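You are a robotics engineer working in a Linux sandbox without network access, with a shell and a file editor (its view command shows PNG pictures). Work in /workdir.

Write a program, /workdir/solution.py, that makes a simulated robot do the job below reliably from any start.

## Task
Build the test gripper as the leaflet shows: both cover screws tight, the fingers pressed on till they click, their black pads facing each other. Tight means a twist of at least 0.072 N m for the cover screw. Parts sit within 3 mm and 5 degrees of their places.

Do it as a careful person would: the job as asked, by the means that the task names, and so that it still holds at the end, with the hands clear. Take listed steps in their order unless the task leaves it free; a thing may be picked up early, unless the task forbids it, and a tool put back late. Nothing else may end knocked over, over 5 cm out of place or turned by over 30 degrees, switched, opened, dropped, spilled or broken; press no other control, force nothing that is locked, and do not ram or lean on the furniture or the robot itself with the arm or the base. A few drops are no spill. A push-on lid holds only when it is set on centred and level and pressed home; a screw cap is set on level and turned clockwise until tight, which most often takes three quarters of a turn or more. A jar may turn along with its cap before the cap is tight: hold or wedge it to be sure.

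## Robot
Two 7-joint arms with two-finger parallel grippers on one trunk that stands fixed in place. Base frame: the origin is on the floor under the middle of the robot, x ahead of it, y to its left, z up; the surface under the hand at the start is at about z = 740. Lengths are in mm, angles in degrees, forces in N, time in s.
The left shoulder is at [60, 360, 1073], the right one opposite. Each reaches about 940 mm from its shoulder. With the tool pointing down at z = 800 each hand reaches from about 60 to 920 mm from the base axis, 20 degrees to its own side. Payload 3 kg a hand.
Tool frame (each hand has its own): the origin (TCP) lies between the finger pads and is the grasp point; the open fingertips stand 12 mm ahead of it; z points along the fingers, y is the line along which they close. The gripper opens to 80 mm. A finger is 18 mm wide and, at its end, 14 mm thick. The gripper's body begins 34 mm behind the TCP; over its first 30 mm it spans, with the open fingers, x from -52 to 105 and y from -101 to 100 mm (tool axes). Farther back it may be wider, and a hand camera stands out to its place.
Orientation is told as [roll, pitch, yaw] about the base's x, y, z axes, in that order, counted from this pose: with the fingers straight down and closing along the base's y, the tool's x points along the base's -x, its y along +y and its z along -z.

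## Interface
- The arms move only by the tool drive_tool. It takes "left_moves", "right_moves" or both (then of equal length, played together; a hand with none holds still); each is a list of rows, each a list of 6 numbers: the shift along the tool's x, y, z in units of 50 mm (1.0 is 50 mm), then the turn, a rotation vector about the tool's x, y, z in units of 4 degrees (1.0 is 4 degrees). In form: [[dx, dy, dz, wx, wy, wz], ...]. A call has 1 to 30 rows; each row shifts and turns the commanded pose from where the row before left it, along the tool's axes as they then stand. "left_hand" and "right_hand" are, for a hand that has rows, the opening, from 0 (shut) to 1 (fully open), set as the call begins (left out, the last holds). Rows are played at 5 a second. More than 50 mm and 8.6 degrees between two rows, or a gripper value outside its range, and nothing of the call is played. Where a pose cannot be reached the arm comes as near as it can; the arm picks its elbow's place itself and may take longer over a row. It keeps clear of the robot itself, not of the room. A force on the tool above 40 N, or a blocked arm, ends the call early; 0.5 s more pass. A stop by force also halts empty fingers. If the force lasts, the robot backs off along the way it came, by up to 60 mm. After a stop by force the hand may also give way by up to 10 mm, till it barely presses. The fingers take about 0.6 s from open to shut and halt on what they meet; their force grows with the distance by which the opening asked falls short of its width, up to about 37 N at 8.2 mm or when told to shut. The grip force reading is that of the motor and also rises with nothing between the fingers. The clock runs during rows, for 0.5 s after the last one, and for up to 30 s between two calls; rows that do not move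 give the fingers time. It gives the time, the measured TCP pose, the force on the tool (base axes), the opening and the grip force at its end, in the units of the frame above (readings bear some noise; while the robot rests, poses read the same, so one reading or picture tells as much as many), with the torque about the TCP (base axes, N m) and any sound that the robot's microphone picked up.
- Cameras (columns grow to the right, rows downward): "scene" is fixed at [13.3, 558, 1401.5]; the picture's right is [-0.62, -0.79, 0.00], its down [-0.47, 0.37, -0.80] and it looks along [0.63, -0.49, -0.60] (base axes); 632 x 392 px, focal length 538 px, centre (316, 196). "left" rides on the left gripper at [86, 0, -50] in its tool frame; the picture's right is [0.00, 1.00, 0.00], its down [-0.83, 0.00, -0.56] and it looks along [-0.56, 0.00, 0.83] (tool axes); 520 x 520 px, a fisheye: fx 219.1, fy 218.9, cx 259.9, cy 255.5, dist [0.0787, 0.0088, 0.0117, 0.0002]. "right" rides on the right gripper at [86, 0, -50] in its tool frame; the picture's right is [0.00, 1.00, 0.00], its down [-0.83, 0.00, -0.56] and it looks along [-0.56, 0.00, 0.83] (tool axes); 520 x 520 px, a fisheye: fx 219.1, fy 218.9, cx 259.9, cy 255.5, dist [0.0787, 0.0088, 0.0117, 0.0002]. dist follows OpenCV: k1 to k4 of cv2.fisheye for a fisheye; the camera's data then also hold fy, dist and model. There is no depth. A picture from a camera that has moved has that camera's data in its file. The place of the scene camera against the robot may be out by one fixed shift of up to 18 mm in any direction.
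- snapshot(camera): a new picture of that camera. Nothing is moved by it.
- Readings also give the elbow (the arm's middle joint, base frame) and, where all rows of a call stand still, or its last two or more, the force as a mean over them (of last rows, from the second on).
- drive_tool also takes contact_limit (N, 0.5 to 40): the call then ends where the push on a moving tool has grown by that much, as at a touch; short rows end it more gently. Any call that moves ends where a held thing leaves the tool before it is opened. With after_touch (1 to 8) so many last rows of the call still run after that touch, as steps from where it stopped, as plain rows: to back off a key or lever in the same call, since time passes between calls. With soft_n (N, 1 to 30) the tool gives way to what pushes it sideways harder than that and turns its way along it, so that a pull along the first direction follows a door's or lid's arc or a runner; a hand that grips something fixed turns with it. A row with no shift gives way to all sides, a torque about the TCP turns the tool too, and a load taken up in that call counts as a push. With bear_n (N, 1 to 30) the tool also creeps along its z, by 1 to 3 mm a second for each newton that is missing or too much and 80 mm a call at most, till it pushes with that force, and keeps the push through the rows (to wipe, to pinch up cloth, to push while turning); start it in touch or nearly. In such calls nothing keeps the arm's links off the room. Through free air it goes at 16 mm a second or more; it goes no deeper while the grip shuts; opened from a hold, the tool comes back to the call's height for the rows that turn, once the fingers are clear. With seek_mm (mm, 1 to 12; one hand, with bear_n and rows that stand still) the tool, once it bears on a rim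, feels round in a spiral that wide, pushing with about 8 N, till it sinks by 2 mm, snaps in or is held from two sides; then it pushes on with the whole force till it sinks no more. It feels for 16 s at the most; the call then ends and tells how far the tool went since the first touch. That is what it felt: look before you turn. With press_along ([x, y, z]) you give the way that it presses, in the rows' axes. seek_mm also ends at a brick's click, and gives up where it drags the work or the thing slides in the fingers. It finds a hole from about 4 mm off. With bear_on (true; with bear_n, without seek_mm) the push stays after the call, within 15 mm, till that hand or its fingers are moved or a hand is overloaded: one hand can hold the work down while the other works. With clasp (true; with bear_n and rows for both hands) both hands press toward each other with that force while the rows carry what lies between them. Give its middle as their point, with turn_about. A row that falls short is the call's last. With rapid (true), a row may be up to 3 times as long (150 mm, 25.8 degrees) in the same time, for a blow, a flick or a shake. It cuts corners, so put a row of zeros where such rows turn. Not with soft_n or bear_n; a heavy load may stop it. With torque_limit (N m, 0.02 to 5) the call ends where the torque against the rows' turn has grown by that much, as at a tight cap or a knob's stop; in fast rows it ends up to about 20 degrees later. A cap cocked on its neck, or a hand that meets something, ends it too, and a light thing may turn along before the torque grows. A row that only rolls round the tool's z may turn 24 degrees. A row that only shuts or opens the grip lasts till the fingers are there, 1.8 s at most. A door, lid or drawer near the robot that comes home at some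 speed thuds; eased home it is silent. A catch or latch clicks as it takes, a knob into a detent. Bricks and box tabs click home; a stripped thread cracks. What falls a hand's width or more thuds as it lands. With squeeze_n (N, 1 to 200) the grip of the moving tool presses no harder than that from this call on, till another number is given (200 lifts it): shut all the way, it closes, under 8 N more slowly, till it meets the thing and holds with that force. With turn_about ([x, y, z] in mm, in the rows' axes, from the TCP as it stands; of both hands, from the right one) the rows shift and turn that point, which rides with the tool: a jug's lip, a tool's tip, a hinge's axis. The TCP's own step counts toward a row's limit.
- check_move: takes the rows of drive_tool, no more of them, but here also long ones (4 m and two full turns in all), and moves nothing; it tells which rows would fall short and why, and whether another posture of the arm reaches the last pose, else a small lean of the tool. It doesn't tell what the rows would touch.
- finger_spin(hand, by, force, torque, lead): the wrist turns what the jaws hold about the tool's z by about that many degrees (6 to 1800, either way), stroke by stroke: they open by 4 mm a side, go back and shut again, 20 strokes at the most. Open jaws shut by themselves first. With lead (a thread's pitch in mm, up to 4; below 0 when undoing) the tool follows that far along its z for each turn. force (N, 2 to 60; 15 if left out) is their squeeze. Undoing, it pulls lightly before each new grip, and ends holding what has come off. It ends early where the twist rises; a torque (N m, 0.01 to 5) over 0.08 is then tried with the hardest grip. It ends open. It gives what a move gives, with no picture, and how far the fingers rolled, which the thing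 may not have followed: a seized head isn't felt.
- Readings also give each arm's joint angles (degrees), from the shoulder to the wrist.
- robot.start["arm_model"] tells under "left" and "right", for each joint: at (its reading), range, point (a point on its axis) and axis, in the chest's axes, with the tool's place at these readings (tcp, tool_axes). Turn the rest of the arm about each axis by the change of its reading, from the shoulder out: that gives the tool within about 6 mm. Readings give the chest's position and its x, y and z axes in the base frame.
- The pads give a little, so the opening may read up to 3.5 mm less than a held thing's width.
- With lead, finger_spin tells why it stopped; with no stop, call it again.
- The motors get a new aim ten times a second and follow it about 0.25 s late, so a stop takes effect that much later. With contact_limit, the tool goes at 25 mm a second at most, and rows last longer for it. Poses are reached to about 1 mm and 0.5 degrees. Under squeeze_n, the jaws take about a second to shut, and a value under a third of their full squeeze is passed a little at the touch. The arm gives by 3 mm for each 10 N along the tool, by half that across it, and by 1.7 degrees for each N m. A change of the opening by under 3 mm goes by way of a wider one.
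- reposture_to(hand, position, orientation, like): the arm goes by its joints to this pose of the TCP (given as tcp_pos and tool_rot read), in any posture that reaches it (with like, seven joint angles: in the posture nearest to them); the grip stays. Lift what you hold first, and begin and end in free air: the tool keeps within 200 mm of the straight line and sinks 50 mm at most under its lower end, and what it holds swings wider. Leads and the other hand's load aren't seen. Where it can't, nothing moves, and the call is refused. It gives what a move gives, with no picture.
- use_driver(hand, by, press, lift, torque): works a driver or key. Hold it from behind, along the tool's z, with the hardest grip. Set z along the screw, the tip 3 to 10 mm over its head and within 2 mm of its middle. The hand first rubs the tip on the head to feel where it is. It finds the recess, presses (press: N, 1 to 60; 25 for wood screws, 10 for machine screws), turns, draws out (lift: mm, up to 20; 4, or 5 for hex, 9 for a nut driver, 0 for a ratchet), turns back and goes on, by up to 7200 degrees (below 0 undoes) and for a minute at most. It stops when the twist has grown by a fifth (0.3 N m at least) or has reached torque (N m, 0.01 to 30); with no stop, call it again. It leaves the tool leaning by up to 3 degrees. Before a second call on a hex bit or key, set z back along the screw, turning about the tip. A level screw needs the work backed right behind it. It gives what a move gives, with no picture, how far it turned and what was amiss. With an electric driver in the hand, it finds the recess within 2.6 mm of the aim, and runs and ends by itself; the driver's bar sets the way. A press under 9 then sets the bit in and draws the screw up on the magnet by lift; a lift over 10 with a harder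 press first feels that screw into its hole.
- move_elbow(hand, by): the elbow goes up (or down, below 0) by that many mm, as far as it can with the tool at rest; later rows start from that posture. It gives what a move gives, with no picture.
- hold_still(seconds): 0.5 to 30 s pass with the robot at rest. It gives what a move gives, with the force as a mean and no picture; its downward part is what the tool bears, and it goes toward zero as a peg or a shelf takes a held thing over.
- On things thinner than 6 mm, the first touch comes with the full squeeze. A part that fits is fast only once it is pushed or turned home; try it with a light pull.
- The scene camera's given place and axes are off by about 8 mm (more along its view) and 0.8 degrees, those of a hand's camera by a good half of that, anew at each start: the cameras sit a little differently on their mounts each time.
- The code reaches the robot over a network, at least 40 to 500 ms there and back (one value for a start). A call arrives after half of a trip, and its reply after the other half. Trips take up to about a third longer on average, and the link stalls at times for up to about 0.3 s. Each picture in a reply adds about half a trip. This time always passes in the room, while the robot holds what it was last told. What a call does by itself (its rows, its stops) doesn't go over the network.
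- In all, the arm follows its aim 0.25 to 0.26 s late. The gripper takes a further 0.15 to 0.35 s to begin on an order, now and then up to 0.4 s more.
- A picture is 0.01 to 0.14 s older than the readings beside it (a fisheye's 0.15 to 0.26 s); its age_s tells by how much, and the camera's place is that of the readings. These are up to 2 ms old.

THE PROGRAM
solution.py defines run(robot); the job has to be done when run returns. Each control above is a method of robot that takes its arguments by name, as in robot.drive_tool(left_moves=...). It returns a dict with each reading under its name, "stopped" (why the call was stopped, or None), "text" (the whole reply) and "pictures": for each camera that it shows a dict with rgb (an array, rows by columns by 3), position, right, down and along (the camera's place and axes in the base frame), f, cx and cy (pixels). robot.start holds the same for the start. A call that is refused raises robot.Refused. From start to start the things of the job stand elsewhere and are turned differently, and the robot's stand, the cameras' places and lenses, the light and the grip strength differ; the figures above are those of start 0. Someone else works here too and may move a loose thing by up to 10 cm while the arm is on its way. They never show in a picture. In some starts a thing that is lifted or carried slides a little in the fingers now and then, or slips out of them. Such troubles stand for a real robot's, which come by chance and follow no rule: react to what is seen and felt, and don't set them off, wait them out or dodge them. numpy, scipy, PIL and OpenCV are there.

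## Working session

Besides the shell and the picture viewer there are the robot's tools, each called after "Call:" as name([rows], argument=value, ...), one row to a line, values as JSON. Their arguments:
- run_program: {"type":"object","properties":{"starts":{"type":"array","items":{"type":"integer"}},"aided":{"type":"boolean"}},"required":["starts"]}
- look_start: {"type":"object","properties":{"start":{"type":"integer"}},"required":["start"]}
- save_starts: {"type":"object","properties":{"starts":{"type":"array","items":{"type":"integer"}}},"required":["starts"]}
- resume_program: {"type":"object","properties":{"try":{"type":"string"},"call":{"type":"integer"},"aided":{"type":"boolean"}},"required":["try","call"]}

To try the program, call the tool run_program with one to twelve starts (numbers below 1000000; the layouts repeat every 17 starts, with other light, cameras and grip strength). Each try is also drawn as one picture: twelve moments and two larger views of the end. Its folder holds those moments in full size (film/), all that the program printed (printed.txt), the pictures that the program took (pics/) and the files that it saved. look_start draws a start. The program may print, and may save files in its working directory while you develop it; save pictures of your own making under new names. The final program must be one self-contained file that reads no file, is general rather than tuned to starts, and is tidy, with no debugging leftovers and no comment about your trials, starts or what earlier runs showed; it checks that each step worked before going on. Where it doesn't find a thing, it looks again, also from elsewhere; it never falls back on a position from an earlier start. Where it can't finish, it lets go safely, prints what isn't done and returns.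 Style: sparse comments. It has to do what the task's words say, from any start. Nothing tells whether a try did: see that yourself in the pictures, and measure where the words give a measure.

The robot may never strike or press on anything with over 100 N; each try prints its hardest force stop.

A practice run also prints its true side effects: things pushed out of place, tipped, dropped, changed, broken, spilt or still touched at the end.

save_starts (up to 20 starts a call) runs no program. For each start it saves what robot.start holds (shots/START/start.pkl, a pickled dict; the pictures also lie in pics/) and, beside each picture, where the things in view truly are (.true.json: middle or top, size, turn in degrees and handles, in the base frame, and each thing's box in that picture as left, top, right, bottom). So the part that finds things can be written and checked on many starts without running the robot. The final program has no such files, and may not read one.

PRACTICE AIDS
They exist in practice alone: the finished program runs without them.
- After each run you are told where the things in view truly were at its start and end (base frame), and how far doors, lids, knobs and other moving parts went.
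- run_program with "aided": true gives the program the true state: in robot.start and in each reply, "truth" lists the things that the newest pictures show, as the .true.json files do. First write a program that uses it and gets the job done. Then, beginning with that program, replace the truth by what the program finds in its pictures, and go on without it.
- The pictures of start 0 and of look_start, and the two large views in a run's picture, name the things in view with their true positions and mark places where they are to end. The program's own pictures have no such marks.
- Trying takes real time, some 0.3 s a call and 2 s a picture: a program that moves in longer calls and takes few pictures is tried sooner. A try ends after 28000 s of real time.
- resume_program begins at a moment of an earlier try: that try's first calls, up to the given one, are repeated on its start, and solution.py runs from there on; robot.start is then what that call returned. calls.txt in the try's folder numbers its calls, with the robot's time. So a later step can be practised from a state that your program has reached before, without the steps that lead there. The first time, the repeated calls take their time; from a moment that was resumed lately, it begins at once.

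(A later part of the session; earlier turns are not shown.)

```bash
cd /workdir/dev; export OMP_NUM_THREADS=1 OPENBLAS_NUM_THREADS=1; python verify.py 147:510,60,-121 153:530,-31,-179 139:552,-5,-2 141:623,22,-60 142:666,3,-30 144:535,-2,-178; python - <<'E'
import cv2,numpy as np
ims=[]
for r in ['040_start155','040_start140','040_start143','040_start145','041_start147','041_start153','041_start139','041_start141','041_start142','041_start144']:
    m=cv2.imread(f'/workdir/runs/{r}/film.png')[600:,:640]; m=cv2.resize(m,(480,300),interpolation=cv2.INTER_AREA); cv2.putText(m,r[9:],(4,20),0,.7,(0,255,255),2); ims.append(m)
while len(ims)%4: ims.append(ims[0]*0)
cv2.imwrite('/tmp/ends.png',np.vstack([np.hstack(ims[k:k+4]) for k in range(0,len(ims),4)]))
E
cat ../src/d_arm.py
```

```text
041_start147 | head gap 1.5 (m 0.63; undriven 0.43) | head gap 1.2 (m 0.60; undriven 0.32) | finger [-1.   0.3 -0.8] 1.3 deg | finger [-0.3 -0.2 -0.7] 1.1 deg
041_start153 | head gap 1.2 (m 0.53; undriven 0.24) | head gap 0.8 (m 0.63; undriven 0.35) | finger [ 0.6  0.5 -0.1] 0.2 deg | finger [-1.   0.2 -0.1] 0.5 deg
041_start139 | head gap 1.0 (m 0.58; undriven 0.23) | head gap 1.2 (m 0.52; undriven 0.28) | finger [ 0.4 -0.   0.1] 1.0 deg | finger [-1.  -0.2  0.1] 0.7 deg
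041_start141 | head gap 0.0 (m 0.70; undriven 0.42) | head gap 0.5 (m 0.68; undriven 0.28) | finger [-0.   0.4  0.1] 0.8 deg | finger [ 0.9 -0.5  0. ] 0.6 deg
041_start142 | head gap -0.5 (m 0.59; undriven 0.53) | head gap 0.5 (m 0.52; undriven 0.33) | finger [0.6 0.8 0. ] 1.2 deg | finger [-0.6 -0.1  0.1] 1.2 deg
041_start144 | head gap 1.8 (m 0.45; undriven 0.21) | head gap 2.8 (m 0.60; undriven 0.45) | finger [ 0.7 -0.4  0.5] 0.7 deg | finger [-0.5  0.2  0.6] 0.7 deg


# ---------------------------------------------------------------- the arms

EMPTY = 1.5


def tool_axes(yaw, lean=Z):
    """Tool axes for a heading, leaning so that the wrist lies along lean from the fingers."""
    return swing(Z, lean) @ turn(Z, yaw) @ DOWN


def yaw_and_lean(R):
    lean = -R[:, 2]
    return heading(-(swing(lean, Z) @ R)[:, 0]), lean


def rotations(axis, angles):
    K = np.cross(np.eye(3), axis)
    return np.eye(3) + np.sin(angles)[:, None, None] * K + (1 - np.cos(angles))[:, None, None] * (K @ K)


class Kinematics:
    def __init__(self, model, chest):
        self.at, self.limits = np.radians(model['at']), np.radians(model['range'])
        self.points, self.axes = carry(chest, model['point']), unit(np.array(model['axis']) @ chest[:3, :3].T)
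        self.tool = chest @ pose(model['tcp'], np.array(model['tool_axes']).T)
        self.shoulder = self.points[0]
        self.side = np.sign(self.axes[6, 2])

    def forward(self, q):
        R, p = np.tile(np.eye(3), (len(q), 1, 1)), np.zeros((len(q), 3))
        points, axes = [], []
        for i in range(7):
            points.append(R @ self.points[i] + p)
            axes.append(R @ self.axes[i])
            R = R @ rotations(self.axes[i], q[:, i] - self.at[i])
            p = points[-1] - R @ self.points[i]
        return R @ self.tool[:3, 3] + p, R @ self.tool[:3, :3], np.stack(points, 1), np.stack(axes, 1)

    def wrist(self, T):
        """The tool's yaw, counted the way round that the last joint can get there."""
        bearing = heading(T[:3, 3] - self.shoulder)
        middle = bearing + self.side * np.degrees(self.limits[6].mean())
        return middle + (yaw_and_lean(T[:3, :3])[0] - middle + 180) % 360 - 180

    def solve(self, poses):
        """Elbow-up joint angles for the poses, and the degrees that they leave to the nearest limit."""
        poses = np.asarray(poses)
        bearing = np.radians([heading(T[:3, 3] - self.shoulder) for T in poses])
        q = np.tile(np.radians([0, 30, 0, 100, 0, 50, 0.0]), (len(poses), 1))
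        q[:, 0] = -self.side * bearing
        q[:, 6] = self.side * (np.radians([self.wrist(T) for T in poses]) - bearing)
        for k in range(24):
            p, R, points, axes = self.forward(q)
            error = np.c_[(poses[:, :3, 3] - p) / 300, rotvec(poses[:, :3, :3] @ R.transpose(0, 2, 1))]
            J = np.concatenate([np.cross(axes, p[:, None] - points) / 300, axes], 2)
            solver = J @ np.linalg.inv(J.transpose(0, 2, 1) @ J + 2e-3 * np.eye(6))
            pull = -0.4 * q * np.eye(7)[2] * (k < 16)
            step = pull + (solver @ (error - (pull[:, None] @ J)[:, 0])[..., None])[..., 0]
            step /= np.maximum(1, np.abs(step).max(1, keepdims=True) / 0.35)
            q = np.clip(q + step, *self.limits.T)
        spare = np.degrees(np.minimum(q - self.limits[:, 0], self.limits[:, 1] - q))
        spare[:, 3] = np.minimum(spare[:, 3], np.degrees(q[:, 3]) - 27)
        return q, np.where(np.linalg.norm(error, axis=1) < 0.01, spare.min(1), -99), points


def housing(T, joints):
    y = unit(np.cross(T[:3, 2], joints[6] - joints[5]))
    return Thing('housing', HOUSING, pose(joints[5], np.stack([np.cross(y, T[:3, 2]), y, T[:3, 2]], 1)))


def line(A, B, step, degrees):
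    distance, arc = apart(A, B)
    n = max(1, int(np.ceil(max(distance / step, arc / degrees))))
    way = rotvec(A[:3, :3].T @ B[:3, :3])
    return [pose(A[:3, 3] + (B[:3, 3] - A[:3, 3]) * s, A[:3, :3] @ Rotation.from_rotvec(way * s).as_matrix())
            for s in np.arange(1, n + 1) / n]


def rows_through(poses):
    steps = [inverse(A) @ B for A, B in zip(poses, poses[1:])]
    return [np.r_[D[:3, 3] / 50, np.degrees(rotvec(D[:3, :3])) / 4].tolist() for D in steps]


class Arm:
    def __init__(self, rig, name):
        self.rig, self.name = rig, name
        start = rig.state
        self.model = Kinematics(start['arm_model'][name], pose(start['chest position'], np.array(start['chest axes']).T))
        self.aim = self.pose
        self.held, self.taken_from = None, None

    def read(self, key):
        return np.array(self.rig.state[f'{self.name}_{key}'], float)

    @property
    def pose(self):
        return pose(self.read('tcp_pos'), Rotation.from_euler('xyz', self.read('tool_rot'), degrees=True).as_matrix() @ DOWN)

    @property
    def gap(self):
        return float(self.read('finger_gap'))

    @property
    def load(self):
        """Where the thing is that it holds."""
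        return self.pose @ self.held.T

    def check_grip(self):
        if self.gap < EMPTY:
            raise Trouble(f'the {self.held.kind} has slipped out')

    def bringing(self, T):
        """The tool pose that puts the held thing at T."""
        return T @ inverse(self.held.T)

    def strain(self, poses, bench=None):
        """How hard the poses are to take: nought if with ease, endless if not at all or if the wrist has no room."""
        _, spare, joints = self.model.solve(poses)
        for k, T in enumerate(poses if bench else ()):
            if spare[k] > 3 and T[2, 2] > -0.995 and bench.off_parts(pose(), [housing(T, joints[k])], bench.parts, 9) < 8:
                spare[k] = 0
        return np.where(spare > 3, np.maximum(25 - spare, 0) / 4, np.inf)

    def play(self, path, gap=None, **options):
        """Drives through the poses; tells whether it got to the last one."""
        if gap is not None:
            options[f'{self.name}_hand'] = float(np.clip(gap / 80, 0, 1))
        for first in range(0, len(path), 30):
            part = path[first:first + 30]
            reply = self.rig.call('drive_tool', **{f'{self.name}_moves': rows_through([self.aim] + part)}, **options)
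            distance, arc = apart(self.pose, part[-1])
            astray = distance > 3 or arc > 1.5
            self.aim = self.pose if astray or reply['stopped'] else part[-1]
            if reply['stopped'] or astray and 'out of reach' in reply['text']:
                return False
        return True

    def raise_elbow(self):
        """Brings the elbow back up; left to itself it swings out toward the furniture."""
        sag = self.model.solve([self.aim])[2][0, 3, 2] - self.read('elbow')[2]
        if sag > 20:
            self.rig.call('move_elbow', hand=self.name, by=float(sag))

    def move(self, T, step=30.0, degrees=8.0, rest=0, **options):
        return self.play(line(self.aim, T, step, degrees) + [T] * rest, **options)

    def shift(self, d, **options):
        return self.move(shifted(self.aim, d), **options)

    def wait(self, rows=1, **options):
        return self.play([self.aim] * rows, **options)

    def feel(self, reach, force):
        """Presses down and feels round for a hole."""
        self.rig.call('drive_tool', **{f'{self.name}_moves': [[0.0] * 6] * 3}, bear_n=force, seek_mm=reach,
                      press_along=(-self.aim[2, :3]).tolist())
        self.aim = self.pose

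    def settle(self, T, within=0.3, tries=5):
        """Brings the measured pose onto T, as the joints stick a little."""
        for attempt in range(tries):
            now = self.pose
            off = np.linalg.norm((now[:3, 3] - T[:3, 3]) * (1, 1, 0.5))
            if off < within * (1 + attempt / 4) and apart(now, T)[1] < 0.3:
                break
            self.aim = now if attempt or apart(now, self.aim)[0] < 0.8 else pose((now + self.aim)[:3, 3] / 2, self.aim[:3, :3])
            self.move(T, step=3.0, degrees=1.0)

    def sweep(self, A, B, step=45.0):
        """Poses from A to B that turn the wrist the way round that it can go."""
        yaws = [self.model.wrist(T) for T in (A, B)]
        leans = [-T[:3, 2] for T in (A, B)]
        arc = np.hypot(yaws[1] - yaws[0], angle(*leans))
        n = max(1, int(np.ceil(max(apart(A, B)[0] / step, arc / 7.5))))
        return [pose(A[:3, 3] * (1 - s) + B[:3, 3] * s,
                     tool_axes(yaws[0] * (1 - s) + yaws[1] * s, unit(leans[0] * (1 - s) + leans[1] * s)))
                for s in np.arange(1, n + 1) / n]


class Rig:
    """The robot with its last readings and its cameras."""

    def __init__(self, robot):
        self.robot, self.state, self.snaps = robot, robot.start, 0
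        self.arms = {name: Arm(self, name) for name in HANDS}
        self.cameras = {}
        for name, picture in robot.start['pictures'].items():
            axes = Rotation.from_matrix(np.stack([picture[k] for k in ('right', 'down', 'along')], 1)).as_matrix()
            carrier = self.arms[name].pose if name in HANDS else np.eye(4)
            self.cameras[name] = Camera(name, inverse(carrier) @ pose(picture['position'], axes))

    def call(self, control, **arguments):
        try:
            self.state = getattr(self.robot, control)(**arguments)
        except self.robot.Refused as refusal:
            raise Trouble(f'{control} was refused: {refusal}') from refusal
        self.snaps += any(line.startswith('heard') and 'snap' in line for line in self.state['text'].splitlines())
        return self.state

    def view(self, name, picture):
        return View(picture, self.cameras[name], {n: a.pose for n, a in self.arms.items()},
                    {n: a.gap for n, a in self.arms.items()})

    def look(self, *names):
        self.call('hold_still', seconds=0.5)
        return [self.view(name, self.robot.snapshot(camera=name)['pictures'][name]) for name in names]

    def watching(self, name, target, distance, yaw, elevation):
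        """The tool pose from which its camera looks at the target, so many degrees below level."""
        mount = self.cameras[name].mount
        R = turn(Z, yaw) @ turn(Y, elevation - 90 + angle(mount[:3, 2], Z)) @ DOWN
        return pose(target - R @ (distance * mount[:3, 2] + mount[:3, 3]), R)
```

View /tmp/s.png

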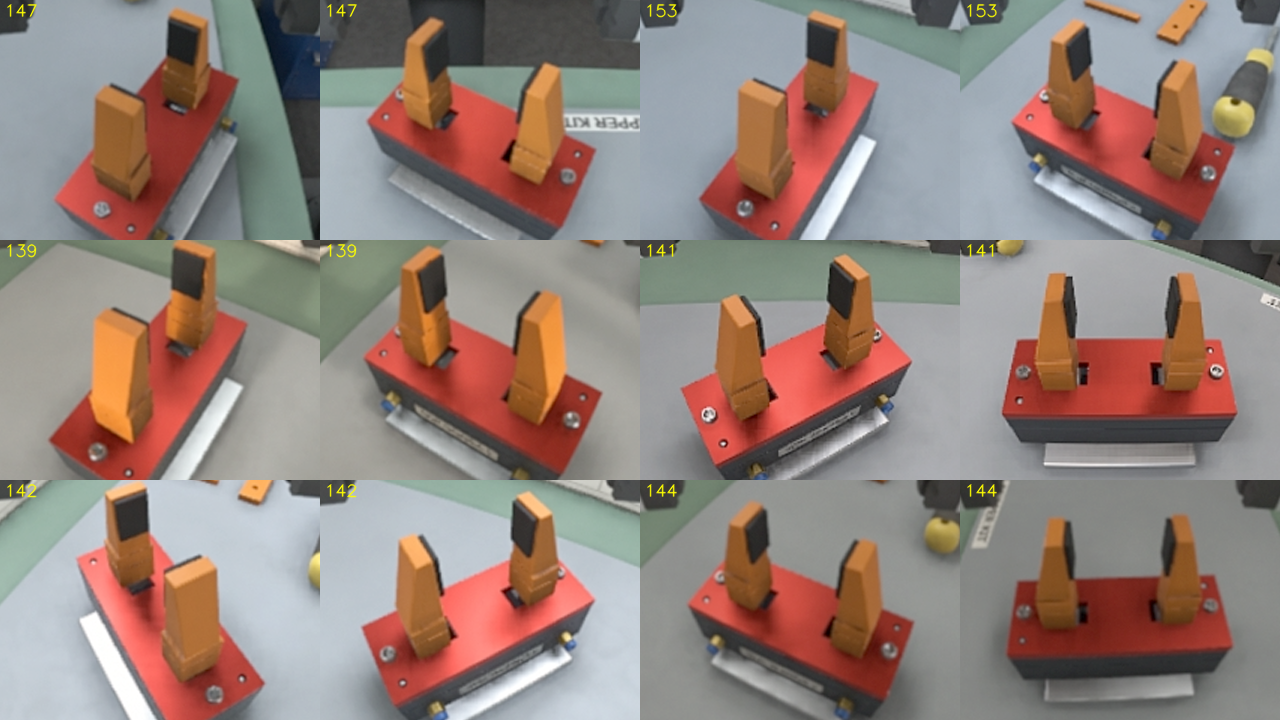

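View /tmp/ends.png

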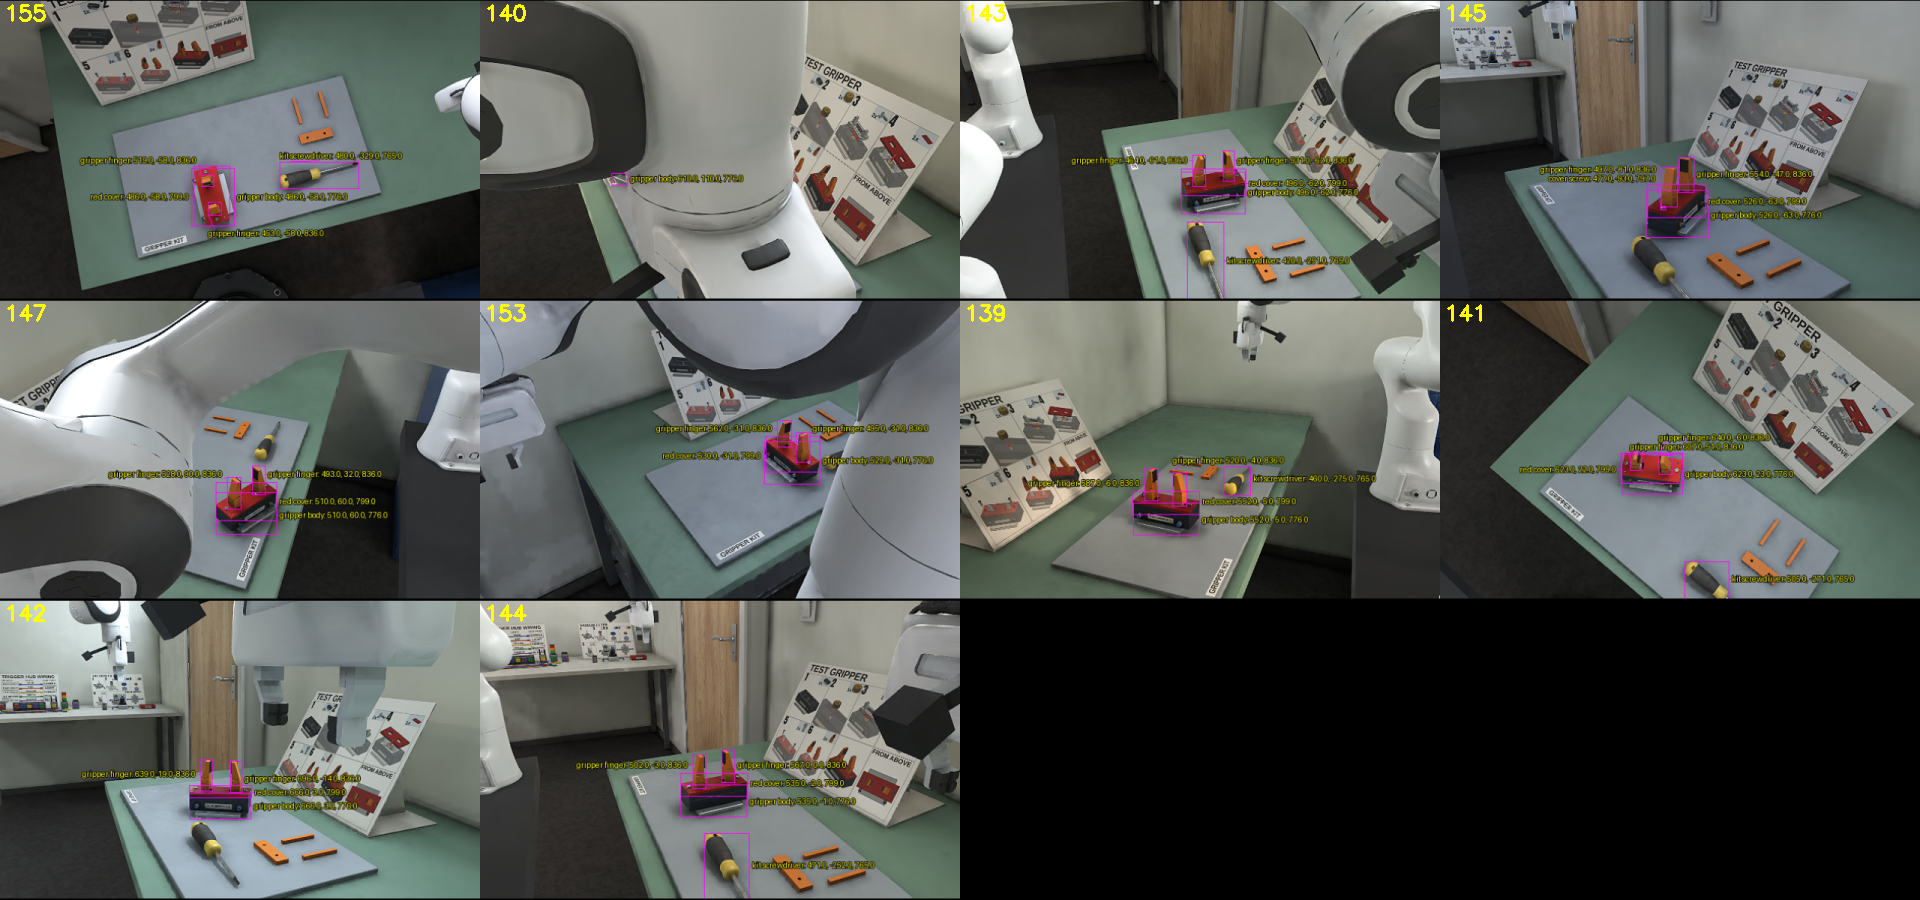

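```bash
cd /workdir; cmp solution.py runs/041_start144/solution.py && cmp solution.py runs/040_start149/solution.py && echo "same file as both runs"; sed -n 1,40p solution.py; echo ...; grep -nE "open\(|pickle|truth|sys\.path|imwrite|imread|TODO|debug|start [0-9]|trial run" solution.py; grep -n "print(" solution.py; grep -c "left the tool" runs/04[01]_start*/printed.txt
```

```text
same file as both runs
"""Builds the test gripper: pinion, two racks, cover, two screws, two fingers."""
import copy
import functools
import itertools
from collections import namedtuple

import cv2
import numpy as np
from scipy import ndimage
from scipy.spatial import ConvexHull
from scipy.spatial.transform import Rotation

X, Y, Z = np.eye(3)
DOWN = np.diag([-1.0, 1.0, -1.0])
HANDS = ('left', 'right')


class Trouble(Exception):
    """A step did not work out."""


class Missing(Trouble):
    """A part is nowhere to be seen."""


class Mislaid(Trouble):
    """The work has been moved."""


# A fit that degenerates ends in a ValueError; it is worth another try as well.
FAULTS = (Trouble, ValueError)


# ---------------------------------------------------------------- geometry

def unit(v):
    return v / (np.linalg.norm(v, axis=-1, keepdims=True) + 1e-12)


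def turn(axis, degrees):
...
1074:    def on_print(self, thing):
1095:                    found.append((rating - 0.2 * self.on_print(thing) - 0.1 * self.misses(thing), thing))
1498:            rating -= 0.12 * bench.on_print(part) + 0.06 * (part.kind == 'screw')
1808:                print(f'{trouble}; trying again')
1819:                print(trouble)
2059:        print('The gripper is built.')
2061:        print(f'Gave up: {trouble}. Not done: {", ".join(step[0] for step in steps)}.')
runs/040_start140/printed.txt:0
runs/040_start143/printed.txt:1
runs/040_start145/printed.txt:0
runs/040_start149/printed.txt:0
runs/040_start155/printed.txt:0
runs/041_start139/printed.txt:3
runs/041_start141/printed.txt:0
runs/041_start142/printed.txt:1
runs/041_start144/printed.txt:0
runs/041_start147/printed.txt:1
runs/041_start153/printed.txt:0
```

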